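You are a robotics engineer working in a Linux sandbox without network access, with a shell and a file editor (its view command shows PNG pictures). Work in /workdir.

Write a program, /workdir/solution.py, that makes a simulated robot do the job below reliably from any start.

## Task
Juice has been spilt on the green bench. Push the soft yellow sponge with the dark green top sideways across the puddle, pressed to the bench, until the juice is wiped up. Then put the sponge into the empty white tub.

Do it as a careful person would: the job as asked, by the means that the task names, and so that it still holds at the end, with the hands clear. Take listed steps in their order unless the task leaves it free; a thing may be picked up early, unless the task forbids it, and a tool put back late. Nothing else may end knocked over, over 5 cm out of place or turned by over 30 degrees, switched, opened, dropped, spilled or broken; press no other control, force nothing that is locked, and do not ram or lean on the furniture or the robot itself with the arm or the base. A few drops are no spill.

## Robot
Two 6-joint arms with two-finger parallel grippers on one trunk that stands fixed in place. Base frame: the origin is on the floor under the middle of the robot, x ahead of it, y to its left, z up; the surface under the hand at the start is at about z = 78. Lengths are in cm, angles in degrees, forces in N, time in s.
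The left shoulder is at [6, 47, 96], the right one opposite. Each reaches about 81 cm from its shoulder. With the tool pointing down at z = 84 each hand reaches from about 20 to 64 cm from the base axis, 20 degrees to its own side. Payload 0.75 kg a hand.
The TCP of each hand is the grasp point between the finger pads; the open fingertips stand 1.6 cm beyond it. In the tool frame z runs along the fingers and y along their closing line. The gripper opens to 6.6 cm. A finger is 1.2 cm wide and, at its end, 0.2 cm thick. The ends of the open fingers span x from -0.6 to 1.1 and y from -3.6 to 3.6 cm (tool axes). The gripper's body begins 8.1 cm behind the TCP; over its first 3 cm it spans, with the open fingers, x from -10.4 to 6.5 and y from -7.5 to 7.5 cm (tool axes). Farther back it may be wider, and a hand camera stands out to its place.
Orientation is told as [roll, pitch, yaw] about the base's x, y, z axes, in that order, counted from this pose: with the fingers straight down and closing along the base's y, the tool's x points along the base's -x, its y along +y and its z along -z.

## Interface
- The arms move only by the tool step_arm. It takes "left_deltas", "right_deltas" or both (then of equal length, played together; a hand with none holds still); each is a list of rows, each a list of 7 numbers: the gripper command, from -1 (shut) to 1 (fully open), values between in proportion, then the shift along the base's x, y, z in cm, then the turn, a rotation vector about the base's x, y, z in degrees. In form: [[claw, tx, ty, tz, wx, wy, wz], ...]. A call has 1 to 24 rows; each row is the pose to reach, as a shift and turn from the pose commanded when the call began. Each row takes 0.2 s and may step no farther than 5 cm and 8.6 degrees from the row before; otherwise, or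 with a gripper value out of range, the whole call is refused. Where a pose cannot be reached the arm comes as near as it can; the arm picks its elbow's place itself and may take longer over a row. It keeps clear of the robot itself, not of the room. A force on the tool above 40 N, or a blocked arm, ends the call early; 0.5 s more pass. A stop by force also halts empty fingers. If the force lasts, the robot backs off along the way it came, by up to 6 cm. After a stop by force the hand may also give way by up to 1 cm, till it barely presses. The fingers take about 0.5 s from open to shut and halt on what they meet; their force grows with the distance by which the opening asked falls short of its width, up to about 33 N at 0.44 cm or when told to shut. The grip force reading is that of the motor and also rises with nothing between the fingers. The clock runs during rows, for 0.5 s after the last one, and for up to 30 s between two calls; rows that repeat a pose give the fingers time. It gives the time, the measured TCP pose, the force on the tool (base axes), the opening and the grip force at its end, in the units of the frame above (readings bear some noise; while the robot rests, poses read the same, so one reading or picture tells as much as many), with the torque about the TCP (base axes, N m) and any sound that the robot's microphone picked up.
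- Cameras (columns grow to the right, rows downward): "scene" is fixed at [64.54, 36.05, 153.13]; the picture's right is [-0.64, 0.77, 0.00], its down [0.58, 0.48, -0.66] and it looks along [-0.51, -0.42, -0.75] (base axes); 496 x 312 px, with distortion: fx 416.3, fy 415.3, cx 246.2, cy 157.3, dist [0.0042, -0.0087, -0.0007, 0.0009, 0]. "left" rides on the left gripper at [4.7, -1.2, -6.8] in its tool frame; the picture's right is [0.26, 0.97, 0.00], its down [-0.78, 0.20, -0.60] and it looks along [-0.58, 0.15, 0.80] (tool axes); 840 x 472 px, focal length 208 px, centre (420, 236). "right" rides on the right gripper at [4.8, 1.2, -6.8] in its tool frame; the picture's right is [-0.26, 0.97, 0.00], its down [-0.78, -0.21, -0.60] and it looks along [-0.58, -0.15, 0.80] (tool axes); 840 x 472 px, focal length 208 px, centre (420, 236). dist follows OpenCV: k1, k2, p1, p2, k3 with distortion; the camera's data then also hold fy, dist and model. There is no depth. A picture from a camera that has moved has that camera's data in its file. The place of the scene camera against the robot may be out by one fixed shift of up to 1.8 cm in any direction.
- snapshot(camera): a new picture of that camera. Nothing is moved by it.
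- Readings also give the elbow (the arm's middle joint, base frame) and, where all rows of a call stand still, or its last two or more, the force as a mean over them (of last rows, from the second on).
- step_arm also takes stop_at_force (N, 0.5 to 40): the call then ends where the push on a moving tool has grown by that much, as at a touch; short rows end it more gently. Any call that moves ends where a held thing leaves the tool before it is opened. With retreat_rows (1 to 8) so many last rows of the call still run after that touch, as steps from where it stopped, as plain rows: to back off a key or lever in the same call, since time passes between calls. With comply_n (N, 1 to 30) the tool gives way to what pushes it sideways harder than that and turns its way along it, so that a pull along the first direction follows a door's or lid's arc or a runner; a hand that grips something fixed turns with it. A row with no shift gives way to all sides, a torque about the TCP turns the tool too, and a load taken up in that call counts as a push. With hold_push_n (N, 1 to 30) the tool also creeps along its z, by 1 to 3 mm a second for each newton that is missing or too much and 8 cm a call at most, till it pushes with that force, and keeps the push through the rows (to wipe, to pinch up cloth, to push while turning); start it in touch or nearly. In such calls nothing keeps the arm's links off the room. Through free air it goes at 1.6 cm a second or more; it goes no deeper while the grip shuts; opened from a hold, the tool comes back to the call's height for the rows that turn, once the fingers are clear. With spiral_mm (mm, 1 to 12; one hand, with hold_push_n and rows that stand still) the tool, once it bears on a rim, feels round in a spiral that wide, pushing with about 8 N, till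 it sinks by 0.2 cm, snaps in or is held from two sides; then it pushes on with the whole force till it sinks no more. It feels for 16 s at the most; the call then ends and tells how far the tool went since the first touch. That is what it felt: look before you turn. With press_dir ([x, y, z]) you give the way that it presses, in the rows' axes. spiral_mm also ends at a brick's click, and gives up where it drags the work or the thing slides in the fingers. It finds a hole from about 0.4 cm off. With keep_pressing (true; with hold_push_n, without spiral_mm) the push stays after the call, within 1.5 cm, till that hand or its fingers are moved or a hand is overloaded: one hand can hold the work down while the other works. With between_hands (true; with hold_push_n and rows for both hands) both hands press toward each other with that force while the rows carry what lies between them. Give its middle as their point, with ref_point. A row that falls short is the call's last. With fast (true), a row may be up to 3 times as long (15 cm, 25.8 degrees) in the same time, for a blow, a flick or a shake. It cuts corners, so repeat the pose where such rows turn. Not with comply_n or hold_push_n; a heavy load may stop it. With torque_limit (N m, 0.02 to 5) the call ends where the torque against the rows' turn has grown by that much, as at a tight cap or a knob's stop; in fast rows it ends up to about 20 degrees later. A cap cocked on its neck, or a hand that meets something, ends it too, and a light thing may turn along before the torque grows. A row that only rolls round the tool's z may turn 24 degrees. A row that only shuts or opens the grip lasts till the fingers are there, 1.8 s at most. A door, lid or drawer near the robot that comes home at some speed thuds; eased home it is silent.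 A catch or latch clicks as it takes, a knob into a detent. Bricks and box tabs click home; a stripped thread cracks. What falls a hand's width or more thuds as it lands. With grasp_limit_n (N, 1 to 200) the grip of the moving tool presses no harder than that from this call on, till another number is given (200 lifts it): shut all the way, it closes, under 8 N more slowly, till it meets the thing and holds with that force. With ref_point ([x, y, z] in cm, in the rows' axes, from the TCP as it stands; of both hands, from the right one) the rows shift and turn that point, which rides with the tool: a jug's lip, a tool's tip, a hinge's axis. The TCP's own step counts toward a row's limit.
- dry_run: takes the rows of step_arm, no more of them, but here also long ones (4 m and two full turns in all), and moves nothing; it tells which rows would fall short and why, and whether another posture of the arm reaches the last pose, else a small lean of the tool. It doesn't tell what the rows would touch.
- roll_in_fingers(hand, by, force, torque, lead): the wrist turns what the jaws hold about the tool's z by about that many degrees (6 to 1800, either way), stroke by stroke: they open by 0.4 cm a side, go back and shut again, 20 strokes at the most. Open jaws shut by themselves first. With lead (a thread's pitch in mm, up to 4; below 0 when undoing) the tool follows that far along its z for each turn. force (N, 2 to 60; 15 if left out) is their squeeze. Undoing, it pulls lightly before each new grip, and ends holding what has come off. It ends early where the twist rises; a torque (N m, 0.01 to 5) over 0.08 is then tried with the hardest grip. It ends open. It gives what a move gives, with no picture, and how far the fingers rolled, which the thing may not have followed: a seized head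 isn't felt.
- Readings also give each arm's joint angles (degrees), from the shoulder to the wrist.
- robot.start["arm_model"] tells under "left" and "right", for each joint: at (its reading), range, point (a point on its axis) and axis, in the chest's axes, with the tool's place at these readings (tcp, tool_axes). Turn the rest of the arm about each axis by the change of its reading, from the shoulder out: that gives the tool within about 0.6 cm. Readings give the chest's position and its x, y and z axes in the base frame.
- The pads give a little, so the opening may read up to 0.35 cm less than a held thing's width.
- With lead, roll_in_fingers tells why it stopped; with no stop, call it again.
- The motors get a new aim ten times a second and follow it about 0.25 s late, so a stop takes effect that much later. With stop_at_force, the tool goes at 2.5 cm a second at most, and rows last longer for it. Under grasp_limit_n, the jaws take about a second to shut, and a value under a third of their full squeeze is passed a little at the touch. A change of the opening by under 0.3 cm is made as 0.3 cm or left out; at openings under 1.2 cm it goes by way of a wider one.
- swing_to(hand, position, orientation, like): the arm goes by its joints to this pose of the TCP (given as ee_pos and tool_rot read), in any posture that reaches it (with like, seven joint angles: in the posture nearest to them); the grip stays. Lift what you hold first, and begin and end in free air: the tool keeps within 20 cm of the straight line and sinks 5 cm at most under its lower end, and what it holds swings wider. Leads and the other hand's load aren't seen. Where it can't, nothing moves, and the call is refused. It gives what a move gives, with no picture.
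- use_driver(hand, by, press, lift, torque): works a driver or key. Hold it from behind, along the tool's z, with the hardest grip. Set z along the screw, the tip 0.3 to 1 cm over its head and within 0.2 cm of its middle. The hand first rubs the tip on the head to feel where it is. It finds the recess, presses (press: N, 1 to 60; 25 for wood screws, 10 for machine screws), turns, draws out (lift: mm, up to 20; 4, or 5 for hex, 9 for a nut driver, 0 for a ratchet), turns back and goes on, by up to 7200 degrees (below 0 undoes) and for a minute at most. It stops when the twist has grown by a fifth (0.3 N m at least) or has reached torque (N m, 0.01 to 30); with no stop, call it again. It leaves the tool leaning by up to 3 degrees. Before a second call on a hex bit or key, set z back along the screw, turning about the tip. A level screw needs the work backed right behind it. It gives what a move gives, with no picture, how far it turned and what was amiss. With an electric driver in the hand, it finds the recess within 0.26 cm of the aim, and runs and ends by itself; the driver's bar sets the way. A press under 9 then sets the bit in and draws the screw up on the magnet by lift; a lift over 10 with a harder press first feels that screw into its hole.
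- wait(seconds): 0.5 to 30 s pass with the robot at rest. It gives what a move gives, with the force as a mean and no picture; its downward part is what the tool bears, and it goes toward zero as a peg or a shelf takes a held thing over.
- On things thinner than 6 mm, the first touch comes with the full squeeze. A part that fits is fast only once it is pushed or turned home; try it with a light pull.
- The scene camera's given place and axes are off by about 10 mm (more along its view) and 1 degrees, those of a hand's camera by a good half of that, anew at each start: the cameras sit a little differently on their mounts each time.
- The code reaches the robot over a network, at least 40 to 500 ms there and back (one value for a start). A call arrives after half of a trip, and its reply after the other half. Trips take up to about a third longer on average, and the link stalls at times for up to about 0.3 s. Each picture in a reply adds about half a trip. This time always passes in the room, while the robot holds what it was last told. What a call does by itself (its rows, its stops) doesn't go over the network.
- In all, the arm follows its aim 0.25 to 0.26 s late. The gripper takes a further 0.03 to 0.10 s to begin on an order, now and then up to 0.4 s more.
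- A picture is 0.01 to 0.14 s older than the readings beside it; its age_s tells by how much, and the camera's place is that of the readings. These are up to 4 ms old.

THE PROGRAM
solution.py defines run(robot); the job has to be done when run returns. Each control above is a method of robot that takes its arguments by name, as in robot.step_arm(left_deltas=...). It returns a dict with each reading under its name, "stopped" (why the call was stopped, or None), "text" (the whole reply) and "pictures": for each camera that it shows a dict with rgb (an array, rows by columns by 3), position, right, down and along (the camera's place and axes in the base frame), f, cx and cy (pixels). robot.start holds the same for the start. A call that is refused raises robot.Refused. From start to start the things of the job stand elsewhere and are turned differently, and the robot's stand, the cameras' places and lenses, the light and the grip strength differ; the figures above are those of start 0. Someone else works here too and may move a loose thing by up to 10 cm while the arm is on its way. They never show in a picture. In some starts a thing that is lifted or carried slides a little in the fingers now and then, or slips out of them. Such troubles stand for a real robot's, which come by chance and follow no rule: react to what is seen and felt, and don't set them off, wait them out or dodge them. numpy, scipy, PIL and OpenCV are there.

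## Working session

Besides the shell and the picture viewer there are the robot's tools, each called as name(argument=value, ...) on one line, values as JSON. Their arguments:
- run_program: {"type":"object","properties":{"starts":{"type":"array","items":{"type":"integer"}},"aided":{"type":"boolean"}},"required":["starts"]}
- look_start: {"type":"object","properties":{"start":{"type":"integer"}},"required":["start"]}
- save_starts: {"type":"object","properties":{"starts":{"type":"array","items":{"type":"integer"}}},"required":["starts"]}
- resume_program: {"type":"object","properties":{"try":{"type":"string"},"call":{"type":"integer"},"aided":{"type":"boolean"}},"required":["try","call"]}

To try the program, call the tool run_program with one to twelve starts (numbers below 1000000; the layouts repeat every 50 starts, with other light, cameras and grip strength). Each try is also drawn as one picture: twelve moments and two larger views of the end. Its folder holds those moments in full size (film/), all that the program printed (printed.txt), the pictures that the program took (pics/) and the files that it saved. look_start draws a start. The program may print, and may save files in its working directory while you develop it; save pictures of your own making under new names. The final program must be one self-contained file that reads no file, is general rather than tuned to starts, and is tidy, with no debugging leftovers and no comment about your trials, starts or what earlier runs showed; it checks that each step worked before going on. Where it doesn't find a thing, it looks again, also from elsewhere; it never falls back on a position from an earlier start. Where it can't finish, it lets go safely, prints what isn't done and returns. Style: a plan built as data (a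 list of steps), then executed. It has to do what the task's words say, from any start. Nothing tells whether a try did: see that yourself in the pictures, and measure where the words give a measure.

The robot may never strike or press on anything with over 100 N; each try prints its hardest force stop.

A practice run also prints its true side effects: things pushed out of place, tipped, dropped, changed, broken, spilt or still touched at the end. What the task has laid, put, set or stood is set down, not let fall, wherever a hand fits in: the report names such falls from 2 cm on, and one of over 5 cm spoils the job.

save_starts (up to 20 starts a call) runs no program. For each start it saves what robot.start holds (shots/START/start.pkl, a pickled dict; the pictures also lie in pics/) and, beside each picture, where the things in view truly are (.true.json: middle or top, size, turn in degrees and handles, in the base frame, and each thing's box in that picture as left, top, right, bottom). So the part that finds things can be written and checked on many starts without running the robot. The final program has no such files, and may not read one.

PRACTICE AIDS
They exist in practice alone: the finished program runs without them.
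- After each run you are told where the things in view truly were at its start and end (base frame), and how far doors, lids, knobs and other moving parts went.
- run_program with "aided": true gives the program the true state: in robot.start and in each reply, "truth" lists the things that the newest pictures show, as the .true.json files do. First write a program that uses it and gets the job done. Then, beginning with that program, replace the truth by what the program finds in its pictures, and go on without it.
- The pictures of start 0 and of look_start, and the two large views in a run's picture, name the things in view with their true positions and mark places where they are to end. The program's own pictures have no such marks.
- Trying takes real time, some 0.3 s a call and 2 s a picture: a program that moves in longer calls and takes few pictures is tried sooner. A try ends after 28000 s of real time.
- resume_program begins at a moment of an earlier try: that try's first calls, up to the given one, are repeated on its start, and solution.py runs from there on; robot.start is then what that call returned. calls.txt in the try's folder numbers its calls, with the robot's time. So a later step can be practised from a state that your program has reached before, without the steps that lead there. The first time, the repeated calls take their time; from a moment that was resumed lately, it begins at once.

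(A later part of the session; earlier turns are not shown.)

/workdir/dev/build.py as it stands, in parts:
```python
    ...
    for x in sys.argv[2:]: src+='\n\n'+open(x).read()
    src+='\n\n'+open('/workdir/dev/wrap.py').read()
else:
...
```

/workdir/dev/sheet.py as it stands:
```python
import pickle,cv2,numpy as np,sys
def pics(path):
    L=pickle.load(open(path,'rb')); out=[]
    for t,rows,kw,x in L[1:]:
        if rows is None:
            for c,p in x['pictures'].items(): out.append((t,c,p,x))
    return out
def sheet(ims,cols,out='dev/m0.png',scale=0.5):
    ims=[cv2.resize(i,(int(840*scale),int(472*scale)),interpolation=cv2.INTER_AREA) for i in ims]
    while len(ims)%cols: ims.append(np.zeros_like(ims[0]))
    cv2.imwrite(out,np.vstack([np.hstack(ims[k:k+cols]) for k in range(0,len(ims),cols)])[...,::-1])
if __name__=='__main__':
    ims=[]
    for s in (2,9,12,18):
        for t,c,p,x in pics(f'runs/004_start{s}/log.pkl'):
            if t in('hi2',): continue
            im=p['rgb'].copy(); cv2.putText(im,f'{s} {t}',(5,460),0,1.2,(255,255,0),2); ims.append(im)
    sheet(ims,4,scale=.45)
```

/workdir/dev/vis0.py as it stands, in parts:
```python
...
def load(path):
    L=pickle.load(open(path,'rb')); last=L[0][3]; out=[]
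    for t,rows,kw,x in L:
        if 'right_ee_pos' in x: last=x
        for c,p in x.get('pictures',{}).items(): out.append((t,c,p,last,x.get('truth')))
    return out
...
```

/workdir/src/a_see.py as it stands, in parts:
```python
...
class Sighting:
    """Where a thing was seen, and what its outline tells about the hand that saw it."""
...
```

run_program(starts=[0,7,12,18], aided=true)

```text
start 0: the program ran to its end; ended at 20 s after 20 calls; force stops 0; side effects: sponge is still touched; sponge was laid on the spill, not wiped over it; picture: runs/005_start0/film.png
truly, at the start (base frame, cm): sponge middle [36.5, -14.4, 79.6]; spare tub middle [35.2, 17.9, 80.7], turned 39.0 degrees; rubber stamp middle [54.0, -20.0, 81.9], turned -90.0 degrees; ink pad middle [54.6, -34.0, 78.9], turned 90.0 degrees; ink pad lid middle [62.0, -34.0, 79.5], turned to 180.0 degrees (shut 0.0, open 180.0); hinge lug middle [55.8, 26.1, 80.1], turned -62.0 degrees; hinge lug middle [58.1, 22.4, 80.3], turned -43.0 degrees; hinge lug middle [57.9, 18.1, 79.2], turned -18.0 degrees; hinge lug middle [56.0, 29.5, 80.0], turned 118.0 degrees; hinge lug middle [58.4, 21.5, 79.4], turned 1.0 degrees; hinge lug middle [59.0, 17.7, 79.5], turned 93.0 degrees; hinge lug middle [59.0, 18.1, 79.8], turned 178.0 degrees; turquoise parts tub middle [59.7, 25.8, 81.7], turned 82.0 degrees; hinge lug middle [59.7, 19.7, 79.8], turned 20.0 degrees; hinge lug middle [58.9, 22.6, 78.6], turned 169.0 degrees; hinge lug middle [55.6, 31.7, 79.9], turned -76.0 degrees
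truly, at the end (base frame, cm): sponge middle [35.2, -14.8, 81.1]; spare tub middle [35.2, 17.9, 80.7], turned 39.0 degrees; rubber stamp middle [54.0, -20.0, 81.9], turned -90.0 degrees; ink pad middle [54.6, -34.0, 78.9], turned 90.0 degrees; ink pad lid middle [62.0, -34.0, 79.5], turned to 180.0 degrees (shut 0.0, open 180.0); white paper scrap middle [59.5, 9.5, 78.1], its own corners [[63.5, 8.6, 78.0], [61.4, 13.1, 78.0], [55.5, 10.4, 78.0], [57.6, 5.9, 78.0]], 100% lying open; hinge lug middle [58.1, 22.4, 80.3], turned -43.0 degrees; turquoise parts tub middle [59.7, 25.8, 81.7], turned 82.0 degrees; hinge lug middle [58.4, 21.5, 79.4], turned 1.0 degrees; hinge lug middle [57.9, 18.1, 79.2], turned -18.0 degrees; hinge lug middle [58.4, 25.8, 79.2], turned -86.0 degrees; hinge lug middle [58.9, 22.6, 78.6], turned 169.0 degrees; hinge lug middle [58.8, 24.7, 79.6], turned -165.0 degrees; hinge lug middle [59.4, 25.1, 79.2], turned -164.0 degrees; hinge lug middle [58.6, 33.5, 78.5], turned -130.0 degrees; hinge lug middle [59.0, 17.7, 79.5], turned 93.0 degrees
truly, parts that move: ink pad lid turns from 0 (shut) to 180 (open) degrees: 180 at the start, 180 to 180 on the way, 180 at the end
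Could not take the sponge: a move was stopped (stopped in row 3 (right hand): the held thing left the tool; the commanded pose is now the measured one).
Traceback (most recent call last):
  File "solution.py", line 855, in run
    step.action(job, job.hands[step.hand])
    ~~~~~~~~~~~^^^^^^^^^^^^^^^^^^^^^^^^^^^
  File "solution.py", line 686, in take_sponge
    hand.set_opening(grip.opening)
    ~~~~~~~~~~~~~~~~^^^^^^^^^^^^^^
  File "solution.py", line 460, in set_opening
    self.send([np.zeros(6)] * 3, openings)
    ~~~~~~~~~^^^^^^^^^^^^^^^^^^^^^^^^^^^^^
  File "solution.py", line 471, in send
    raise Trouble(f"a move was stopped ({reply['stopped']})")
<run_path>.Trouble: a move was stopped (stopped in row 3 (right hand): the held thing left the tool; the commanded pose is now the measured one)

During handling of the above exception, another exception occurred:

Traceback (most recent call last):
  File "solution.py", line 895, in run
    try: _run(p)
         ~~~~^^^
  File "solution.py", line 859, in run
    job.free_hands()
    ~~~~~~~~~~~~~~^^
  File "solution.py", line 811, in free_hands
    self.set_down(hand, self.held_at)
    ~~~~~~~~~~~~~^^^^^^^^^^^^^^^^^^^^
  File "solution.py", line 759, in set_down
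    self.carry_low(hand, pose)
    ~~~~~~~~~~~~~~^^^^^^^^^^^^
  File "solution.py", line 694, in carry_low
    start, goal = (at_height(end, self.held_at[2] + 3) for end in (hand.pose, pose))
    ^^^^^^^^^^^
  File "solution.py", line 694, in <genexpr>
    start, goal = (at_height(end, self.held_at[2] + 3) for end in (hand.pose, pose))
                                  ~~~~~~~~~~~~^^^
TypeError: 'NoneType' object is not subscriptable

start 7: the program ran to its end; ended at 129 s after 88 calls; force stops 0; side effects: none; picture: runs/005_start7/film.png
truly, at the start (base frame, cm): sponge middle [40.7, -28.6, 79.6]; spare tub middle [39.4, 14.6, 80.7], turned 68.0 degrees; rubber stamp middle [59.0, -20.0, 81.9], turned -90.0 degrees; hinge lug middle [59.2, 19.3, 79.8], turned 56.0 degrees; ink pad middle [59.6, -34.0, 78.9], turned 90.0 degrees; hinge lug middle [59.2, 21.0, 79.4], turned -39.0 degrees; hinge lug middle [60.8, 20.7, 79.2], turned 178.0 degrees; hinge lug middle [60.7, 22.9, 79.2], turned 125.0 degrees; hinge lug middle [59.8, 25.5, 79.2], turned 116.0 degrees; hinge lug middle [62.9, 18.1, 79.2], turned -18.0 degrees; hinge lug middle [60.8, 26.1, 80.1], turned -62.0 degrees; white paper scrap middle [64.5, 9.5, 78.1], its own corners [[68.5, 8.6, 78.0], [66.4, 13.1, 78.0], [60.5, 10.4, 78.0], [62.6, 5.9, 78.0]], 100% lying open; hinge lug middle [63.4, 21.5, 79.4], turned 1.0 degrees; hinge lug middle [63.1, 22.4, 80.3], turned -43.0 degrees; hinge lug middle [64.0, 18.1, 79.8], turned 178.0 degrees; hinge lug middle [59.7, 27.3, 78.6], turned -112.0 degrees
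truly, at the end (base frame, cm): sponge middle [36.0, 13.5, 80.0]; spare tub middle [35.6, 14.7, 80.7], turned 40.0 degrees; hinge lug middle [59.2, 19.3, 79.8], turned 56.0 degrees; hinge lug middle [59.8, 25.5, 79.2], turned 116.0 degrees; hinge lug middle [59.2, 21.0, 79.4], turned -39.0 degrees; hinge lug middle [59.7, 27.3, 78.6], turned -112.0 degrees; hinge lug middle [60.8, 26.1, 80.1], turned -62.0 degrees; hinge lug middle [59.2, 30.0, 79.7], turned 165.0 degrees; rubber stamp middle [59.0, -20.0, 81.9], turned -90.0 degrees; hinge lug middle [61.0, 29.5, 80.0], turned 118.0 degrees; hinge lug middle [60.7, 22.9, 79.2], turned 125.0 degrees; hinge lug middle [60.6, 31.7, 79.9], turned -76.0 degrees; hinge lug middle [61.5, 28.0, 78.6], turned 100.0 degrees; hinge lug middle [60.8, 20.7, 79.2], turned 178.0 degrees; hinge lug middle [61.0, 34.8, 78.9], turned -92.0 degrees; hinge lug middle [61.8, 25.2, 78.5], turned -178.0 degrees
truly, parts that move: ink pad lid turns from 0 (shut) to 180 (open) degrees: 180 at the start, 180 to 180 on the way, 180 at the end
Could not take the sponge over: a move was stopped (stopped in row 3 (left hand): the held thing left the tool; the commanded pose is now the measured one).
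While setting the sponge down, the left hand did not get where it was sent.
While letting go, the left hand did not get where it was sent.
The juice is wiped up and the sponge is in the tub.

start 12: the program ran to its end; ended at 22 s after 19 calls; force stops 0; side effects: sponge is still touched; sponge was laid on the spill, not wiped over it; picture: runs/005_start12/film.png
truly, at the start (base frame, cm): sponge middle [36.8, -31.7, 79.6]; spare tub middle [44.6, 6.6, 80.7], turned 4.0 degrees; ink pad middle [59.6, -39.0, 78.9], turned 90.0 degrees; rubber stamp middle [59.0, -25.0, 81.9], turned -90.0 degrees; ink pad lid middle [67.0, -39.0, 79.5], turned to 180.0 degrees (shut 0.0, open 180.0); hinge lug middle [60.8, 21.1, 80.1], turned -62.0 degrees; hinge lug middle [64.0, 13.1, 79.8], turned 178.0 degrees; white paper scrap middle [64.5, 4.5, 78.1], its own corners [[68.5, 3.6, 78.0], [66.4, 8.1, 78.0], [60.5, 5.4, 78.0], [62.6, 0.9, 78.0]], 100% lying open; hinge lug middle [64.7, 14.7, 79.8], turned 20.0 degrees; hinge lug middle [63.9, 17.6, 78.6], turned 169.0 degrees; turquoise parts tub middle [64.7, 20.8, 81.7], turned 82.0 degrees; hinge lug middle [63.8, 19.7, 79.6], turned -165.0 degrees; hinge lug middle [67.2, 13.5, 78.5], turned 28.0 degrees; hinge lug middle [64.4, 20.1, 79.2], turned -164.0 degrees; hinge lug middle [68.1, 11.8, 78.6], turned 111.0 degrees; hinge lug middle [68.3, 13.0, 79.4], turned 173.0 degrees
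truly, at the end (base frame, cm): sponge middle [36.5, -30.7, 79.6]; spare tub middle [44.6, 6.6, 80.7], turned 4.0 degrees; rubber stamp middle [59.0, -25.0, 81.9], turned -90.0 degrees; ink pad middle [59.6, -39.0, 78.9], turned 90.0 degrees; ink pad lid middle [67.0, -39.0, 79.5], turned to 180.0 degrees (shut 0.0, open 180.0); turquoise parts tub middle [64.7, 20.8, 81.7], turned 82.0 degrees; hinge lug middle [63.8, 19.7, 79.6], turned -165.0 degrees; hinge lug middle [64.4, 20.1, 79.2], turned -164.0 degrees; hinge lug middle [65.0, 24.4, 79.4], turned -65.0 degrees; hinge lug middle [63.9, 17.6, 78.6], turned 169.0 degrees; hinge lug middle [64.7, 14.7, 79.8], turned 20.0 degrees; hinge lug middle [65.6, 29.2, 79.8], turned -125.0 degrees; hinge lug middle [65.7, 27.4, 79.7], turned 171.0 degrees; hinge lug middle [64.0, 13.1, 79.8], turned 178.0 degrees; hinge lug middle [67.5, 24.9, 79.8], turned -13.0 degrees; hinge lug middle [67.2, 22.6, 79.3], turned -129.0 degrees
truly, parts that move: ink pad lid turns from 0 (shut) to 180 (open) degrees: 180 at the start, 180 to 180 on the way, 180 at the end
Could not take the sponge: a move was stopped (stopped in row 3 (right hand): the held thing left the tool; the commanded pose is now the measured one).
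Traceback (most recent call last):
  File "solution.py", line 855, in run
    step.action(job, job.hands[step.hand])
    ~~~~~~~~~~~^^^^^^^^^^^^^^^^^^^^^^^^^^^
  File "solution.py", line 686, in take_sponge
    hand.set_opening(grip.opening)
    ~~~~~~~~~~~~~~~~^^^^^^^^^^^^^^
  File "solution.py", line 460, in set_opening
    self.send([np.zeros(6)] * 3, openings)
    ~~~~~~~~~^^^^^^^^^^^^^^^^^^^^^^^^^^^^^
  File "solution.py", line 471, in send
    raise Trouble(f"a move was stopped ({reply['stopped']})")
<run_path>.Trouble: a move was stopped (stopped in row 3 (right hand): the held thing left the tool; the commanded pose is now the measured one)

During handling of the above exception, another exception occurred:

Traceback (most recent call last):
  File "solution.py", line 895, in run
    try: _run(p)
         ~~~~^^^
  File "solution.py", line 859, in run
    job.free_hands()
    ~~~~~~~~~~~~~~^^
  File "solution.py", line 811, in free_hands
    self.set_down(hand, self.held_at)
    ~~~~~~~~~~~~~^^^^^^^^^^^^^^^^^^^^
  File "solution.py", line 759, in set_down
    self.carry_low(hand, pose)
    ~~~~~~~~~~~~~~^^^^^^^^^^^^
  File "solution.py", line 694, in carry_low
    start, goal = (at_height(end, self.held_at[2] + 3) for end in (hand.pose, pose))
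    ^^^^^^^^^^^
  File "solution.py", line 694, in <genexpr>
    start, goal = (at_height(end, self.held_at[2] + 3) for end in (hand.pose, pose))
                                  ~~~~~~~~~~~~^^^
TypeError: 'NoneType' object is not subscriptable

start 18: the program ran to its end; ended at 212 s after 143 calls; force stops 0; side effects: none; picture: runs/005_start18/film.png
truly, at the start (base frame, cm): sponge middle [28.8, -19.9, 79.6]; spare tub middle [40.2, 17.1, 80.7], turned 95.0 degrees; hinge lug middle [54.2, 19.3, 79.8], turned 56.0 degrees; hinge lug middle [54.2, 21.0, 79.4], turned -39.0 degrees; hinge lug middle [54.8, 25.5, 79.2], turned 116.0 degrees; hinge lug middle [55.7, 22.9, 79.2], turned 125.0 degrees; hinge lug middle [55.8, 20.7, 79.2], turned 178.0 degrees; hinge lug middle [55.8, 26.1, 80.1], turned -62.0 degrees; hinge lug middle [54.7, 27.3, 78.6], turned -112.0 degrees; hinge lug middle [58.1, 22.4, 80.3], turned -43.0 degrees; hinge lug middle [58.4, 21.5, 79.4], turned 1.0 degrees; hinge lug middle [56.8, 25.2, 78.5], turned -178.0 degrees; hinge lug middle [54.2, 30.0, 79.7], turned 165.0 degrees; hinge lug middle [56.0, 29.5, 80.0], turned 118.0 degrees; hinge lug middle [59.0, 18.1, 79.8], turned 178.0 degrees; hinge lug middle [59.7, 19.7, 79.8], turned 20.0 degrees
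truly, at the end (base frame, cm): sponge middle [39.9, 17.2, 80.0]; spare tub middle [40.2, 17.1, 80.7], turned 94.0 degrees; rubber stamp middle [54.0, -20.0, 81.9], turned -90.0 degrees; white paper scrap middle [59.5, 9.5, 78.1], its own corners [[63.5, 8.6, 78.0], [61.4, 13.1, 78.0], [55.5, 10.4, 78.0], [57.6, 5.9, 78.0]], 100% lying open; hinge lug middle [54.8, 25.5, 79.2], turned 116.0 degrees; hinge lug middle [54.2, 19.3, 79.8], turned 56.0 degrees; hinge lug middle [54.2, 21.0, 79.4], turned -39.0 degrees; hinge lug middle [54.7, 27.3, 78.6], turned -112.0 degrees; hinge lug middle [55.8, 26.1, 80.1], turned -62.0 degrees; hinge lug middle [54.2, 30.0, 79.7], turned 165.0 degrees; hinge lug middle [56.0, 29.5, 80.0], turned 118.0 degrees; hinge lug middle [55.7, 22.9, 79.2], turned 125.0 degrees; hinge lug middle [55.6, 31.7, 79.9], turned -76.0 degrees; hinge lug middle [56.5, 28.0, 78.6], turned 100.0 degrees; hinge lug middle [55.8, 20.7, 79.2], turned 178.0 degrees; hinge lug middle [56.8, 25.2, 78.5], turned -178.0 degrees
truly, parts that move: ink pad lid turns from 0 (shut) to 180 (open) degrees: 180 at the start, 180 to 180 on the way, 180 at the end
Could not check that the sponge is in the tub: the sponge does not lie in the tub.
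Could not find the sponge again: the sponge was not found.
Could not take the sponge: the sponge is too far for the right hand.
Could not take the sponge: the sponge is too far for the right hand.
Could not take the sponge: the sponge is too far for the right hand.
Could not take the sponge: the sponge is too far for the right hand.
Could not take the sponge: the sponge is too far for the right hand.
Could not take the sponge: the sponge is too far for the right hand.
Could not take the sponge: the sponge is too far for the right hand.
Giving up. Not done: take the sponge; wipe the juice up; set the sponge down between the arms; check that the bench is dry; clear the right hand; find the tub; find the sponge again; take the sponge over; put the sponge into the tub; check that the sponge is in the tub; withdraw.
```

```bash
cd /workdir; for s in 0 12; do echo == $s; grep -v "true tub" runs/005_start$s/trace.txt | cut -c1-210; done
```

```text
== 0
      true sponge [36.5, -14.4, 79.6] top 81.2 corners [[32.6, -10.7, 78.3], [34.6, -19.4, 78.3], [40.4, -18.1, 78.3], [38.5, -9.4, 79.7]]
DBG step clear the left hand
  #1 t1.8 l n6 d[-0.15  9.34 -9.05] -> [30.95, 25.83, 100.11] rot [-0.7, 0.6, -39.8] F [10.8, -10.1, 3.4] w 6.60 g 0.2   
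DBG step find the sponge
  #2 snap right
      true sponge [36.5, -14.4, 79.6] top 81.2 corners [[32.6, -10.7, 78.3], [34.6, -19.4, 78.3], [40.4, -18.1, 78.3], [38.5, -9.4, 79.7]]
  #3 t4.0 r n7 d[ 0.78  6.04 -4.52] -> [37.54, -14.21, 97.76] rot [0.8, 0.6, 46.2] F [-11.2, -12.5, -2.7] w 6.60 g 0.1   
  #4 snap right
      true sponge [36.5, -14.4, 79.6] top 81.2 corners [[32.6, -10.7, 78.3], [34.6, -19.4, 78.3], [40.4, -18.1, 78.3], [38.5, -9.4, 79.7]]
DBG step look for free bench
  #5 t6.0 r n5 d[-2.23 13.07  0.22] -> [34.98, -1.06, 98.01] rot [-0.8, -5.6, 57.5] F [-13.0, -20.7, -6.7] w 6.60 g 0.1   
  #6 snap right
      true sponge [36.5, -14.4, 79.6] top 81.2 corners [[32.6, -10.7, 78.3], [34.6, -19.4, 78.3], [40.4, -18.1, 78.3], [38.5, -9.4, 79.7]]
DBG step find the juice
  #7 snap right
      true sponge [36.5, -14.4, 79.6] top 81.2 corners [[32.6, -10.7, 78.3], [34.6, -19.4, 78.3], [40.4, -18.1, 78.3], [38.5, -9.4, 79.7]]
  #8 t7.7 r n4 d[ 9.64 -3.75  0.1 ] -> [44.58, -4.54, 98.0] rot [0.2, -11.8, 47.9] F [-17.6, -18.7, -5.3] w 6.60 g 0.0   
  #9 snap right
      true sponge [36.5, -14.4, 79.6] top 81.2 corners [[32.6, -10.7, 78.3], [34.6, -19.4, 78.3], [40.4, -18.1, 78.3], [38.5, -9.4, 79.7]]
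DBG step take the sponge
  #10 t10.6 r n11 d[ -8.12 -10.24 -13.22] -> [36.93, -14.65, 85.39] rot [0.9, -0.3, 104.5] F [2.2, 3.1, 5.2] w 6.60 g 0.0   
  #11 snap right
      true sponge [36.5, -14.4, 79.6] top 81.2 corners [[32.6, -10.7, 78.3], [34.6, -19.4, 78.3], [40.4, -18.1, 78.3], [38.5, -9.4, 79.7]]
  #12 t11.7 r n1 d[-0.47  0.52 -0.35] -> [36.43, -14.12, 85.0] rot [-0.3, 0.9, 104.5] F [2.9, 2.2, 5.2] w 6.60 g 0.1   
  #13 snap right
      true sponge [36.5, -14.4, 79.6] top 81.2 corners [[32.6, -10.7, 78.3], [34.6, -19.4, 78.3], [40.4, -18.1, 78.3], [38.5, -9.4, 79.7]]
  #14 t13.1 r n3 d[1.4  0.43 0.24] -> [37.59, -14.0, 84.95] rot [14.6, 1.0, 104.1] F [-13.9, -12.5, 0.5] w 6.60 g 0.1   
  #15 t14.2 r n3 d[-0.25 -0.13 -2.71] -> [37.62, -13.92, 82.53] rot [14.7, 0.7, 104.1] F [3.2, 2.7, 5.4] w 6.60 g 0.1   
  #16 t16.2 r n7 d[-1.69 -0.19  0.36] -> [35.66, -14.36, 81.51] rot [0.0, 1.0, 105.0] F [11.7, 12.9, -3.4] w 6.60 g 0.1   
  #17 t17.2 r n2 d[-0.2  -0.36 -2.2 ] -> [35.59, -14.39, 80.89] rot [-0.9, 0.5, 104.7] F [1.4, 2.3, 8.0] w 6.60 g 0.1   
  #18 t17.9 r n1 d[0.39 0.29 0.02] -> [35.54, -14.4, 80.49] rot [0.0, 0.5, 104.0] F [-12.2, -11.3, 4.8] w 6.60 g 0.0   
  #19 snap right
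      true sponge [34.9, -14.8, 80.8] top 83.9 corners [[30.7, -11.3, 80.2], [32.6, -19.7, 80.2], [38.9, -18.6, 81.6], [37.0, -9.7, 81.5]]
DBG entry [ 35.54 -14.4   80.45 104.     0.17   0.38] [0.1  0.54] Sighting(xy=array([ 34.99, -14.44]), yaw=np.float64(103.45733224150104), coverage=0.5277777777777778, tilt=array([1.67, 0.65]), rise=np.float64(
  #20 t20.2 r n3 d[0. 0. 0.] -> [35.43, -14.4, 80.5] rot [0.4, 0.7, 104.1] F [-8.3, -7.5, 1.1] w 3.54 g 5.6  stopped in row 3 (right hand): the held thing left the tool; the commanded pose is now the measured o
Could not take the sponge: a move was stopped (stopped in row 3 (right hand): the held thing left the tool; the commanded pose is now the measured one).
Traceback (most recent call last):
  File "solution.py", line 855, in run
    step.action(job, job.hands[step.hand])
    ~~~~~~~~~~~^^^^^^^^^^^^^^^^^^^^^^^^^^^
  File "solution.py", line 686, in take_sponge
    hand.set_opening(grip.opening)
    ~~~~~~~~~~~~~~~~^^^^^^^^^^^^^^
  File "solution.py", line 460, in set_opening
    self.send([np.zeros(6)] * 3, openings)
    ~~~~~~~~~^^^^^^^^^^^^^^^^^^^^^^^^^^^^^
  File "solution.py", line 471, in send
    raise Trouble(f"a move was stopped ({reply['stopped']})")
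<run_path>.Trouble: a move was stopped (stopped in row 3 (right hand): the held thing left the tool; the commanded pose is now the measured one)

During handling of the above exception, another exception occurred:

Traceback (most recent call last):
  File "solution.py", line 895, in run
    try: _run(p)
         ~~~~^^^
  File "solution.py", line 859, in run
    job.free_hands()
    ~~~~~~~~~~~~~~^^
  File "solution.py", line 811, in free_hands
    self.set_down(hand, self.held_at)
    ~~~~~~~~~~~~~^^^^^^^^^^^^^^^^^^^^
  File "solution.py", line 759, in set_down
    self.carry_low(hand, pose)
    ~~~~~~~~~~~~~~^^^^^^^^^^^^
  File "solution.py", line 694, in carry_low
    start, goal = (at_height(end, self.held_at[2] + 3) for end in (hand.pose, pose))
    ^^^^^^^^^^^
  File "solution.py", line 694, in <genexpr>
    start, goal = (at_height(end, self.held_at[2] + 3) for end in (hand.pose, pose))
                                  ~~~~~~~~~~~~^^^
TypeError: 'NoneType' object is not subscriptable

== 12
      true sponge [36.8, -31.7, 79.6] top 81.2 corners [[31.4, -31.8, 78.3], [34.9, -36.7, 79.7], [42.2, -31.6, 80.9], [38.7, -26.7, 78.3]]
DBG step clear the left hand
  #1 t2.0 l n7 d[-3.75 20.1  -1.79] -> [31.27, 25.76, 100.22] rot [-1.0, 0.4, -39.9] F [11.9, -10.7, 3.6] w 6.59 g 0.0   
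DBG step find the sponge
  #2 snap right
      true sponge [36.8, -31.7, 79.6] top 81.2 corners [[31.4, -31.8, 78.3], [34.9, -36.7, 79.7], [42.2, -31.6, 80.9], [38.7, -26.7, 78.3]]
  #3 t3.8 r n4 d[-4.51  6.83 -8.25] -> [38.06, -30.75, 97.97] rot [0.0, 0.3, 26.7] F [2.8, 1.7, 4.9] w 6.59 g 0.1   
  #4 snap right
      true sponge [36.8, -31.7, 79.6] top 81.2 corners [[31.4, -31.8, 78.3], [34.9, -36.7, 79.7], [42.2, -31.6, 80.9], [38.7, -26.7, 78.3]]
DBG step look for free bench
  #5 t6.8 r n10 d[-2.69 30.03  0.52] -> [35.45, -0.78, 97.96] rot [1.0, -3.3, 57.7] F [-12.6, -21.3, -6.3] w 6.59 g 0.1   
  #6 snap right
      true sponge [36.8, -31.7, 79.6] top 81.2 corners [[31.4, -31.8, 78.3], [34.9, -36.7, 79.7], [42.2, -31.6, 80.9], [38.7, -26.7, 78.3]]
DBG step find the juice
  #7 snap right
      true sponge [36.8, -31.7, 79.6] top 81.2 corners [[31.4, -31.8, 78.3], [34.9, -36.7, 79.7], [42.2, -31.6, 80.9], [38.7, -26.7, 78.3]]
  #8 t9.1 r n6 d[12.65 -9.12  0.48] -> [47.77, -9.59, 98.4] rot [0.2, -5.3, 42.0] F [-19.6, -18.5, -8.3] w 6.59 g 0.0   
  #9 snap right
      true sponge [36.8, -31.7, 79.6] top 81.2 corners [[31.4, -31.8, 78.3], [34.9, -36.7, 79.7], [42.2, -31.6, 80.9], [38.7, -26.7, 78.3]]
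DBG step take the sponge
  #10 t12.2 r n11 d[-11.51 -21.11 -13.06] -> [36.42, -30.8, 86.04] rot [0.9, 1.8, 28.5] F [1.1, 0.6, 7.1] w 6.59 g 0.1   
  #11 snap right
      true sponge [36.8, -31.7, 79.6] top 81.2 corners [[31.4, -31.8, 78.3], [34.9, -36.7, 79.7], [42.2, -31.6, 80.9], [38.7, -26.7, 78.3]]
  #12 t13.4 r n1 d[ 0.35 -0.78 -0.95] -> [36.86, -31.56, 85.07] rot [2.0, 1.8, 27.5] F [2.1, 1.2, 5.7] w 6.59 g 0.0   
  #13 snap right
      true sponge [36.8, -31.7, 79.6] top 81.2 corners [[31.4, -31.8, 78.3], [34.9, -36.7, 79.7], [42.2, -31.6, 80.9], [38.7, -26.7, 78.3]]
  #14 t14.9 r n3 d[ 1.03 -0.84  0.24] -> [37.66, -32.53, 85.07] rot [17.8, 1.3, 27.2] F [-12.6, -2.6, 1.3] w 6.59 g 0.0   
  #15 t16.2 r n3 d[-0.59 -0.19 -2.7 ] -> [37.35, -32.68, 82.65] rot [17.9, 1.9, 27.2] F [1.6, 0.4, 6.3] w 6.59 g 0.1   
  #16 t18.2 r n7 d[-0.65  1.77 -0.64] -> [36.54, -30.94, 81.56] rot [2.4, 2.0, 28.4] F [5.0, 1.6, 2.1] w 6.59 g 0.0   
  #17 t19.3 r n2 d[-0.09  0.06 -1.23] -> [36.56, -30.75, 80.82] rot [2.5, 1.5, 27.2] F [2.5, 0.7, 6.8] w 6.59 g 0.1   
  #18 snap right
      true sponge [36.6, -30.7, 79.6] top 81.2 corners [[31.2, -31.1, 78.3], [34.9, -35.9, 78.3], [42.0, -30.4, 78.3], [38.3, -25.6, 78.3]]
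DBG entry [ 36.56 -30.75  80.7   27.17   0.31  -0.1 ] [ 0.2  -0.06] Sighting(xy=array([ 36.77, -30.71]), yaw=np.float64(29.695184081901097), coverage=0.8333333333333334, tilt=array([-2.83, -1.26]), rise=np.floa
  #19 t22.1 r n3 d[0. 0. 0.] -> [36.54, -30.79, 80.72] rot [2.5, 1.6, 27.2] F [-1.2, 0.2, 1.0] w 3.74 g 7.6  stopped in row 3 (right hand): the held thing left the tool; the commanded pose is now the measured o
Could not take the sponge: a move was stopped (stopped in row 3 (right hand): the held thing left the tool; the commanded pose is now the measured one).
Traceback (most recent call last):
  File "solution.py", line 855, in run
    step.action(job, job.hands[step.hand])
    ~~~~~~~~~~~^^^^^^^^^^^^^^^^^^^^^^^^^^^
  File "solution.py", line 686, in take_sponge
    hand.set_opening(grip.opening)
    ~~~~~~~~~~~~~~~~^^^^^^^^^^^^^^
  File "solution.py", line 460, in set_opening
    self.send([np.zeros(6)] * 3, openings)
    ~~~~~~~~~^^^^^^^^^^^^^^^^^^^^^^^^^^^^^
  File "solution.py", line 471, in send
    raise Trouble(f"a move was stopped ({reply['stopped']})")
<run_path>.Trouble: a move was stopped (stopped in row 3 (right hand): the held thing left the tool; the commanded pose is now the measured one)

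During handling of the above exception, another exception occurred:

Traceback (most recent call last):
  File "solution.py", line 895, in run
    try: _run(p)
         ~~~~^^^
  File "solution.py", line 859, in run
    job.free_hands()
    ~~~~~~~~~~~~~~^^
  File "solution.py", line 811, in free_hands
    self.set_down(hand, self.held_at)
    ~~~~~~~~~~~~~^^^^^^^^^^^^^^^^^^^^
  File "solution.py", line 759, in set_down
    self.carry_low(hand, pose)
    ~~~~~~~~~~~~~~^^^^^^^^^^^^
  File "solution.py", line 694, in carry_low
    start, goal = (at_height(end, self.held_at[2] + 3) for end in (hand.pose, pose))
    ^^^^^^^^^^^
  File "solution.py", line 694, in <genexpr>
    start, goal = (at_height(end, self.held_at[2] + 3) for end in (hand.pose, pose))
                                  ~~~~~~~~~~~~^^^
TypeError: 'NoneType' object is not subscriptable
```

View /workdir/runs/005_start7/film.png

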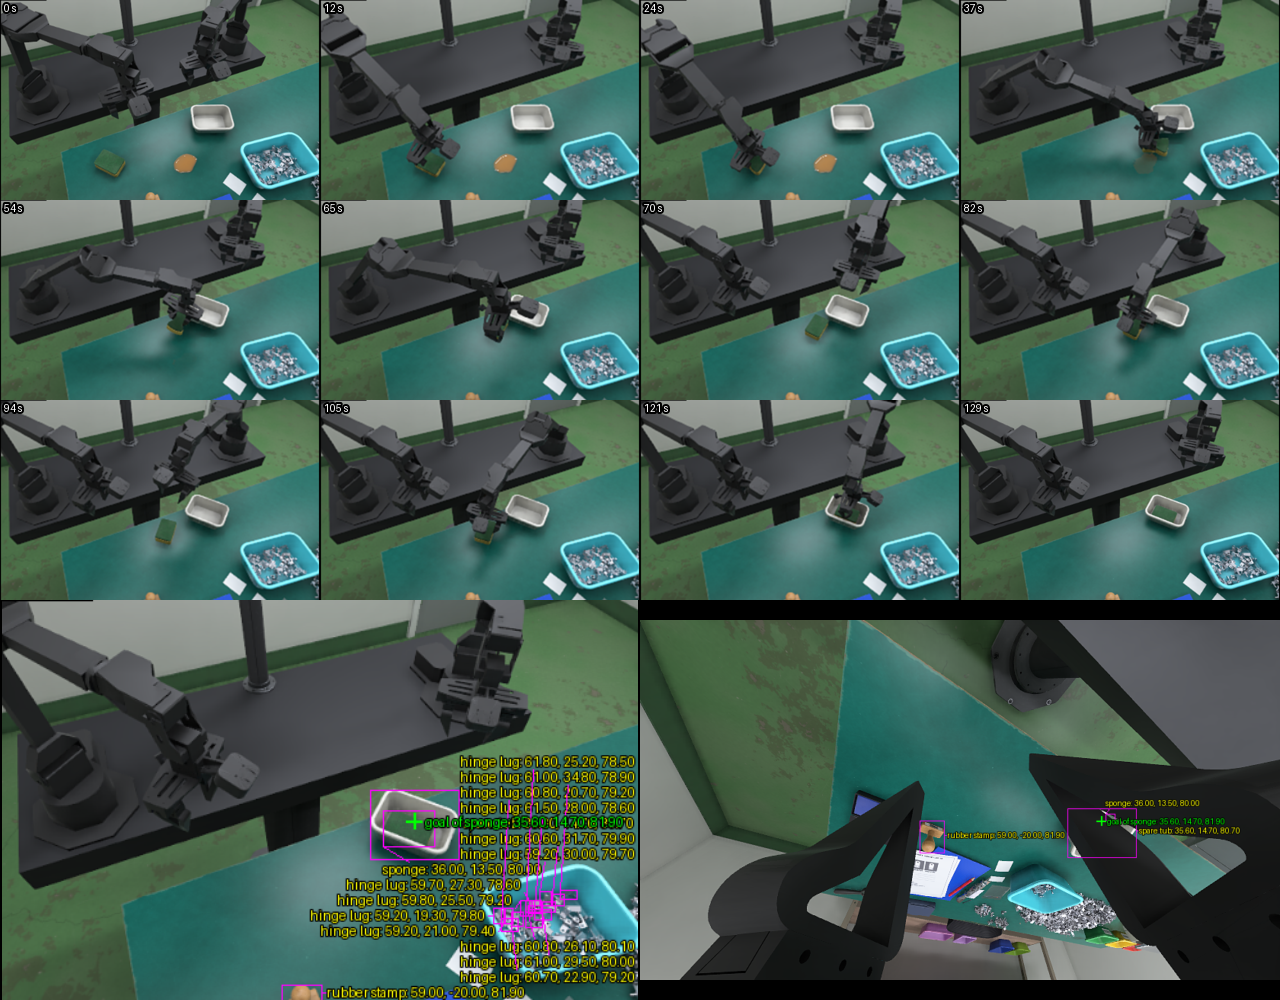

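```bash
cd /workdir && cat > dev/tr.sh <<'E'
#!/bin/bash
# dev/tr.sh run [from [to]]: the trace, without repeated truth lines
awk '/true sponge/{if($0==ls)next; ls=$0} /true tub/{if($0==lt)next; lt=$0} /snap/{printf "%s", $0; print ""; next} {print}' /workdir/runs/$1/trace.txt | sed -e 's/Sighting(xy=array/S/g; s/np.float64//g; s/array//g; s/\(\.[0-9][0-9]\)[0-9]*/\1/g; s/, / /g; s/  */ /g; s/the commanded pose is now the measured one//' | awk -v a="${2:-^}" -v b="${3:-NEVERMATCH}" '$0~a{p=1} p&&$0~b{exit} p' | cut -c1-${W:-190}
E
chmod +x dev/tr.sh; dev/tr.sh 005_start7 "step take the sponge"
```

```text
DBG step take the sponge
 #10 t12.4 r n11 d[ -7.29 -22.29 -12.93] -> [40.57 -27.78 86.12] rot [1.5 1.5 35.7] F [3.2 2.6 5.9] w 6.60 g 0.1 
 #11 t13.3 r n1 d[ 0.89 0.4 -0.41] -> [40.94 -27.55 85.31] rot [1.8 2.1 35.4] F [-14.0 -7.5 0.8] w 6.60 g 0.0 
 #12 snap right
 #13 t14.6 r n1 d[-0.51 -0.86 0.44] -> [40.71 -28.31 84.79] rot [2.4 1.5 34.5] F [15.2 7.7 -3.5] w 6.60 g 0.0 
 #14 snap right
 #15 t16.3 r n3 d[ 0.79 -0.99 -0.63] -> [41.3 -29.28 85.08] rot [17.5 0.3 34.1] F [-14.5 -3.6 0.5] w 6.60 g 0.0 
 #16 t17.8 r n4 d[-0.15 -0.2 -2.73] -> [41.36 -29.4 82.74] rot [18.0 0.7 34.8] F [0.3 0.5 4.9] w 6.60 g 0.1 
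 #17 t19.9 r n7 d[-0.86 1.75 -0.08] -> [40.38 -27.83 81.43] rot [2.2 0.9 35.2] F [13.7 7.0 -5.0] w 6.60 g 0.1 
 #18 t21.0 r n2 d[-0.47 -0.05 -1.96] -> [40.36 -27.65 80.8] rot [2.7 0.2 34.6] F [3.3 3.2 6.3] w 6.60 g 0.0 
 #19 snap right
 true sponge [40.4 -27.8 79.6] top 81.2 corners [[35.0 -28.6 78.3] [39.1 -33.0 78.3] [45.7 -27.0 78.3] [41.6 -22.5 78.4]]
DBG entry [ 40.36 -27.65 80.74 34.61 0.54 0.08] [ 0.11 -0.1 ] S([ 40.51 -27.67]) yaw=(36.61) coverage=0.77 tilt=([-2.91 -0.58]) rise=(-0.01))
 #20 t23.8 r n3 d[0. 0. 0.] -> [40.32 -27.7 80.67] rot [2.9 0.4 34.5] F [-4.5 -3.5 4.3] w 3.82 g 7.7 
 #21 t24.7 r n1 d[0.76 0.26 4.45] -> [40.23 -27.83 83.37] rot [2.8 1.0 34.5] F [-3.0 -2.1 -7.5] w 3.79 g 7.0 
DBG step wipe the juice up
 #22 t28.4 r n15 d[17.23 18.8 -0.98] -> [57.71 -8.99 83.29] rot [3.0 -25.4 43.3] F [-20.6 -14.1 3.0] w 3.79 g 6.3 
 #23 snap right
 true sponge [58.0 -8.2 81.8] top 85.2 corners [[52.8 -9.8 81.1] [57.4 -13.5 81.3] [63.2 -6.8 82.6] [58.3 -2.9 82.4]]
DBG strokes [[ 57.6 -8.9 80.6 44.9 26. 0. ]
 [ 44.6 4.2 80.6 44.9 26. 0. ]
 [ 46. 5.7 80.6 44.9 26. 0. ]
 [ 59.1 -7.4 80.6 44.9 26. 0. ]
 [ 56.2 -10.3 80.6 44.9 26. 0. ]
 [ 43.1 2.8 80.6 44.9 26. 0. ]]
 #24 t30.1 r n4 d[-0.54 -0.05 -3.2 ] -> [57.96 -8.71 81.3] rot [2.8 -26.6 43.7] F [7.7 3.9 8.1] w 3.82 g 8.0 
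 #25 t32.0 r n6 d[0. 0. 0.] -> [57.93 -8.66 81.04] rot [2.7 -26.7 43.8] F [5.6 3.1 7.6] w 3.82 g 7.8 P 
 #26 t36.9 r n20 d[-12.84 13.3 -0.02] -> [46.43 3.24 80.33] rot [1.6 -24.4 43.6] F [-11.7 -26.0 10.1] w 3.82 g 9.0 P 
 #27 t41.5 r n20 d[ 13.29 -11.37 -0.01] -> [56.83 -4.95 80.33] rot [4.4 -25.3 44.3] F [-23.4 -7.7 9.0] w 3.82 g 9.1 P 
 #28 t46.2 r n20 d[-11.8 6. 0.07] -> [48.38 -2.17 80.03] rot [1.8 -25.4 43.4] F [3.4 -10.6 9.6] w 3.82 g 8.7 P 
 #29 t47.9 r n5 d[-3.42 3.43 -0.01] -> [44.57 1.38 80.0] rot [1.7 -24.7 43.8] F [-6.4 -21.8 10.1] w 3.82 g 8.2 P 
 #30 t49.1 r n2 d[0.42 0.53 5.87] -> [42.79 2.02 81.69] rot [1.9 -22.2 44.2] F [-2.3 -3.5 -9.2] w 3.77 g 7.5 
 #31 t50.0 r n1 d[ 1.79 -0.91 1.63] -> [44.57 1.58 83.78] rot [1.9 -24.9 43.7] F [10.4 15.4 -5.1] w 3.77 g 7.3 
DBG step set the sponge down between the arms
DBG relay ((2.98) ([ 36. 1. 83.61 120. 0.34 0. ]))
 #32 t53.7 r n13 d[-8.84 -0.64 -1.41] -> [36.29 1.3 84.74] rot [4.1 -3.7 119.8] F [-16.6 -27.0 -0.9] w 3.77 g 7.4 
 #33 t54.6 r n1 d[-0.21 -0.18 0.05] -> [35.85 0.97 82.86] rot [2.7 -2.0 120.0] F [17.6 27.6 -3.7] w 3.77 g 7.7 
 #34 t55.9 r n3 d[-0.03 -0.33 -3.57] -> [35.97 1.07 81.68] rot [1.3 -2.4 120.0] F [5.4 7.5 3.9] w 3.77 g 8.3 
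 #35 t57.0 r n2 d[ 0.17 0.12 -0.35] -> [35.99 0.86 81.08] rot [1.9 -2.1 119.9] F [-15.5 -24.3 0.7] w 3.77 g 7.3 
 #36 t58.8 r n3 d[0. 0. 0.] -> [36.04 0.86 81.04] rot [2.0 -2.1 120.0] F [-12.5 -18.9 2.1] w 6.60 g 0.0 
 #37 t61.5 r n10 d[ 0.13 0.17 10.6 ] -> [36.15 1.1 89.37] rot [2.4 -2.0 120.1] F [-5.2 -6.4 -8.4] w 6.60 g 0.1 
DBG step check that the bench is dry
 #38 t64.6 r n12 d[11.81 -6.63 8.72] -> [48.01 -5.16 97.98] rot [0.9 -14.0 44.2] F [-4.6 -3.4 -8.7] w 6.60 g 0.0 
 #39 snap right
 true sponge [36.3 0.6 79.6] top 81.2 corners [[31.2 2.4 80.9] [36.5 -4.8 80.9] [41.4 -1.2 80.9] [36.0 6.0 80.9]]
 true tub [35.6 14.7 80.7] yaw 40.0
DBG left []
DBG step clear the right hand
 #40 t67.4 r n9 d[-17.35 -20.78 1.25] -> [30.99 -25.7 101.52] rot [2.5 0.0 39.9] F [10.2 9.3 2.2] w 6.60 g 0.0 
DBG step find the tub
 #41 snap left
 #42 t69.5 l n5 d[ 5.15 -12.9 -3.27] -> [36.16 13.44 97.49] rot [0.0 1.0 -48.6] F [-11.6 13.4 -4.6] w 6.60 g 0.0 
 #43 snap left
DBG step find the sponge again
 #44 t71.7 l n5 d[ -0.55 -12.37 -0.15] -> [35.79 1.03 97.12] rot [-2.3 -3.2 -56.7] F [-15.3 23.9 -8.0] w 6.60 g 0.1 
 #45 snap left
DBG step take the sponge over
 #46 t73.8 l n5 d[ 1.03 0.15 -12.68] -> [36.51 0.91 84.81] rot [-2.1 0.8 -54.2] F [-0.1 0.1 4.8] w 6.60 g 0.0 
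 #47 snap left
 #48 t75.5 l n3 d[0.95 0.19 0.36] -> [37.5 1.27 84.77] rot [-16.3 0.7 -53.4] F [-18.4 20.9 -0.6] w 6.60 g 0.2 
 #49 t76.8 l n3 d[-0.24 0.26 -2.75] -> [37.36 1.36 82.32] rot [-16.9 1.1 -53.5] F [-0.6 0.2 4.7] w 6.60 g 0.0 
 #50 t78.9 l n7 d[-1.39 -1.45 -0.54] -> [35.85 0.29 81.26] rot [-1.4 1.1 -54.3] F [-5.0 8.1 2.0] w 6.60 g 0.0 
 #51 t79.8 l n1 d[-0.09 -0.16 -0.08] -> [35.92 0.12 81.4] rot [-1.4 0.8 -53.8] F [-14.1 22.5 1.5] w 6.60 g 0.0 
 #52 snap left
 true sponge [35.8 0.1 79.7] top 81.3 corners [[30.7 2.0 80.9] [35.9 -5.3 80.9] [40.8 -1.9 78.4] [35.7 5.5 78.4]]
DBG entry [ 35.92 0.12 81.52 -53.79 0.12 0.18] [-0. 0.05] S([35.96 0.15]) yaw=(124.85) coverage=0.88 tilt=([ 0.44 -0.73]) rise=(0.10))
 #53 t82.1 l n3 d[0. 0. 0.] -> [35.92 -0.01 81.4] rot [-1.6 0.5 -53.8] F [9.5 -14.4 1.7] w 4.49 g 4.7 stopped in row 3 (left hand): the held thing left the tool;  
Could not take the sponge over: a move was stopped (stopped in row 3 (left hand): the held thing left the tool; ).
 #54 t83.8 l n18 d[ 4.62 -27.79 2.75] -> [36.69 -4.33 83.99] rot [-0.7 0.8 -39.6] F [-7.6 15.2 1.2] w 4.48 g 4.2 left hand out of reach approached as far as the arm can: row 5 (row 5: joint 
 #55 t84.7 l n12 d[ 3.13 -23.53 0.71] -> [36.73 -4.43 84.09] rot [-0.7 0.6 -39.0] F [-5.2 9.2 2.2] w 4.48 g 3.7 left hand out of reach approached as far as the arm can: row 1 (row 1: joint 2
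 #56 t85.6 l n12 d[ 4.03 -23.41 -0.6 ] -> [36.72 -4.49 84.08] rot [-0.6 0.4 -38.5] F [-3.0 6.3 2.2] w 4.48 g 3.8 left hand out of reach approached as far as the arm can: row 1 (row 1: joint 
While setting the sponge down the left hand did not get where it was sent.
 #57 t88.0 l n3 d[0. 0. 0.] -> [36.65 -4.42 83.79] rot [-0.5 0.7 -38.4] F [-4.5 6.3 -2.1] w 6.59 g 0.2 
 #58 t89.3 l n7 d[-0.04 0.06 6.51] -> [36.29 -3.84 83.29] rot [0.2 2.7 -38.4] F [-2.6 2.8 -4.7] w 6.59 g 0.1 left hand out of reach approached as far as the arm can: row 3 (row 3: joint 2 at
 #59 t90.6 l n7 d[ 0.3 -0.45 6.54] -> [36.25 -3.76 85.25] rot [0.1 2.3 -38.5] F [-1.4 2.6 -3.4] w 6.59 g 0.0 left hand out of reach approached as far as the arm can: row 3 (row 3: joint 2 at
 #60 t91.7 l n5 d[ 0.36 -0.59 4.62] -> [36.2 -3.67 85.42] rot [0.1 2.5 -38.5] F [-0.2 0.4 -7.6] w 6.59 g 0.1 left hand out of reach approached as far as the arm can: row 2 (row 2: the arm is
While letting go the left hand did not get where it was sent.
DBG step find the sponge again
 #61 t92.6 l n6 d[-1.34 2.17 10.89] -> [36.09 -3.54 86.33] rot [0.2 2.6 -38.5] F [0.9 -0.9 -7.8] w 6.59 g 0.1 left hand out of reach approached as far as the arm can: row 1 (row 1: the arm i
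 #62 t94.3 l n4 d[-1.07 1.84 12.69] -> [35.36 -2.59 99.79] rot [-3.3 -13.2 -58.5] F [10.2 -17.9 1.8] w 6.59 g 0.1 
 #63 t95.2 l n1 d[-0.44 0.89 -1.94] -> [35.03 -1.44 97.92] rot [-1.4 -11.2 -59.1] F [18.0 -26.3 5.9] w 6.59 g 0.2 
 #64 snap left
 true sponge [36.4 -4.2 79.6] top 81.2 corners [[31.0 -3.6 78.3] [37.8 -9.4 79.7] [41.7 -4.9 78.3] [34.9 1.0 80.9]]
DBG step take the sponge over
 #65 t97.4 l n5 d[ 1.72 -2.71 -14.65] -> [36.57 -3.94 85.77] rot [-0.5 -6.8 -41.2] F [4.5 -6.5 6.0] w 6.59 g 0.1 
 #66 t98.4 l n1 d[ 0.44 -0.42 -0.42] -> [36.67 -4.27 84.91] rot [-2.0 -6.2 -41.1] F [-16.5 27.5 -1.2] w 6.59 g 0.1 
 #67 snap left
 #68 t100.1 l n3 d[0.65 1.07 0.94] -> [37.23 -2.98 83.57] rot [-16.0 -5.9 -38.1] F [17.7 -24.3 -3.0] w 6.59 g 0.1 
 #69 t101.0 l n1 d[-0. -0.11 1.08] -> [37.2 -3.17 84.67] rot [-16.9 -7.0 -38.4] F [15.9 -22.6 -3.6] w 6.59 g 0.1 
 #70 t102.2 l n3 d[-0.21 0.34 -3.86] -> [37.22 -3.09 83.43] rot [-16.8 -7.4 -38.9] F [-1.6 0.9 5.4] w 6.59 g 0.2 
 #71 t103.3 l n2 d[ 0.24 -0.25 -0.61] -> [37.34 -3.16 82.55] rot [-16.7 -7.4 -38.7] F [-8.0 11.0 3.9] w 6.59 g 0.0 
 #72 t105.4 l n7 d[-1.55 -1.35 -1.04] -> [36.17 -4.3 81.44] rot [-1.0 -7.0 -41.0] F [-13.5 25.2 2.2] w 6.60 g 0.2 
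 #73 t106.3 l n1 d[-0.27 -0.46 -0.35] -> [36.05 -4.69 81.29] rot [-1.3 -7.7 -40.7] F [-4.5 10.9 5.8] w 6.60 g 0.2 
 #74 snap left
 true sponge [36.1 -4.8 79.6] top 81.2 corners [[30.8 -4.0 78.3] [37.4 -10.0 80.9] [41.4 -5.6 78.3] [34.8 0.4 78.3]]
DBG entry [ 36.05 -4.69 81.43 -40.88 8.5 0.08] [0.27 0.21] S([36.39 -4.7 ]) yaw=(137.32) coverage=0.88 tilt=([ 1.13 -0.57]) rise=(0.14))
 #75 t108.2 l n3 d[0. 0. 0.] -> [36.01 -4.85 81.3] rot [-1.5 -7.8 -40.5] F [-9.8 19.5 3.5] w 4.50 g 4.5 
 #76 t109.2 l n1 d[ 0.1 -0.18 4.72] -> [35.59 -4.61 82.94] rot [-0.9 -6.3 -40.7] F [10.1 -16.2 -5.4] w 4.48 g 3.9 
DBG step put the sponge into the tub
 #77 t110.2 l n2 d[-0.06 0.09 5.61] -> [35.65 -4.86 88.43] rot [-1.0 -6.3 -40.9] F [-1.0 2.1 -8.9] w 4.48 g 4.5 
 #78 t113.4 l n12 d[-1.68 18.29 -0.55] -> [34.0 12.97 89.86] rot [1.4 -6.9 39.4] F [10.6 -15.4 -1.4] w 4.48 g 3.6 
 #79 t114.2 l n1 d[-0.35 -0.02 -1.32] -> [33.55 13.0 88.65] rot [0.4 -4.6 39.7] F [10.9 -16.5 -2.0] w 4.48 g 3.8 
 #80 snap left
 true sponge [33.5 12.8 86.5] top 88.4 corners [[28.1 12.5 85.5] [31.9 7.6 85.6] [38.8 13.3 87.6] [35.1 17.9 87.5]]
DBG tub S([36.07 14.95]) yaw=(39.62) coverage=0.80 tilt=([ 2.32 -0.5 ]) rise=(0.54)) None
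 #81 t116.2 l n4 d[ 2.53 1.93 -0.41] -> [36.03 14.84 88.56] rot [-0.2 -4.3 39.8] F [8.0 -11.1 0.0] w 4.48 g 3.3 
 #82 t118.5 l n8 d[-0.07 0.47 -6.94] -> [36.18 15.28 82.83] rot [0.1 -4.6 39.8] F [2.1 -3.4 5.4] w 4.48 g 4.2 
 #83 t121.0 l n3 d[0. 0. 0.] -> [36.17 15.3 82.8] rot [0.1 -4.6 39.9] F [4.1 -4.6 0.9] w 6.58 g 0.1 
 #84 t123.3 l n8 d[ 0.29 -0.54 8.68] -> [36.22 15.1 89.36] rot [0.9 -4.4 39.4] F [-0.8 1.2 -9.7] w 6.58 g 0.1 
DBG step check that the sponge is in the tub
 #85 t126.8 l n14 d[ 0.46 -0.83 7.3 ] -> [36.79 14.02 98.34] rot [-3.9 1.6 -46.3] F [-14.3 13.8 -5.9] w 6.58 g 0.1 
 #86 snap left
 true sponge [36.0 13.5 80.0] top 81.6 corners [[30.6 12.9 81.3] [34.4 8.3 81.3] [41.3 14.0 81.3] [37.5 18.6 81.3]]
 #87 snap left
DBG end S([35.89 14.78]) yaw=(39.55) coverage=0.83 tilt=([ 1.59 -0.33]) rise=(0.61)) S([36.25 13.65]) yaw=(39.40) coverage=0.5 tilt=([ 1.78 -0.1 ]) rise=(-0.60))
DBG step withdraw
 #88 t129.2 l n5 d[-5.62 12.09 1.65] -> [31.49 25.66 99.63] rot [-1.3 0.4 -40.2] F [10.8 -10.8 3.6] w 6.58 g 0.1 
The juice is wiped up and the sponge is in the tub.
```

```bash
cd /workdir && ls runs/005_start0/pics runs/005_start0/film | tr '\n' ' '; cat > dev/pics.py <<'E'
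import sys,pickle,cv2,numpy as np
sys.path.insert(0,'/workdir/dev')
from sheet import sheet
def snaps(run):
    out={}
    for t,k,n,x in pickle.load(open(f'/workdir/runs/{run}/log.pkl','rb'))[1:]:
        if k is None:
            for c,p in x['pictures'].items(): out[n]=cv2.imdecode(p['rgb'],1)
    return out
if __name__=='__main__':
    # pics.py cols scale run:n,n,... run:...
    ims=[]
    for a in sys.argv[3:]:
        run,ns=a.split(':'); S=snaps(run)
        for n in (S if ns=='all' else ns.split(',')):
            if str(n).startswith('f'):
                import glob; im=cv2.imread(glob.glob(f'/workdir/runs/{run}/film/{int(n[1:]):02d}_*')[0])[...,::-1].copy()
            else: im=S[int(n)].copy()
            cv2.putText(im,f'{run} {n}',(5,im.shape[0]-10),0,1.0,(255,255,0),2); ims.append(im)
    sheet(ims,int(sys.argv[1]),scale=float(sys.argv[2]))
E
python3 dev/pics.py 2 0.8 005_start0:13,19 005_start7:14,19,23,80
```

```text
runs/005_start0/film: 00_0s.png 01_0s.png 02_6s.png 03_6s.png 04_6s.png 05_12s.png 06_12s.png 07_17s.png 08_17s.png 09_17s.png 10_20s.png 11_20s.png  runs/005_start0/pics: 000_left.json 000_left.png 000_right.json 000_right.png 000_scene.json 000_scene.png 002_right.json 002_right.png 004_right.json 004_right.png 007_right.json 007_right.png 008_right.json 008_right.png 010_right.json 010_right.png 012_right.json 012_right.png 015_right.json 015_right.png 022_right.json 022_right.png 
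```

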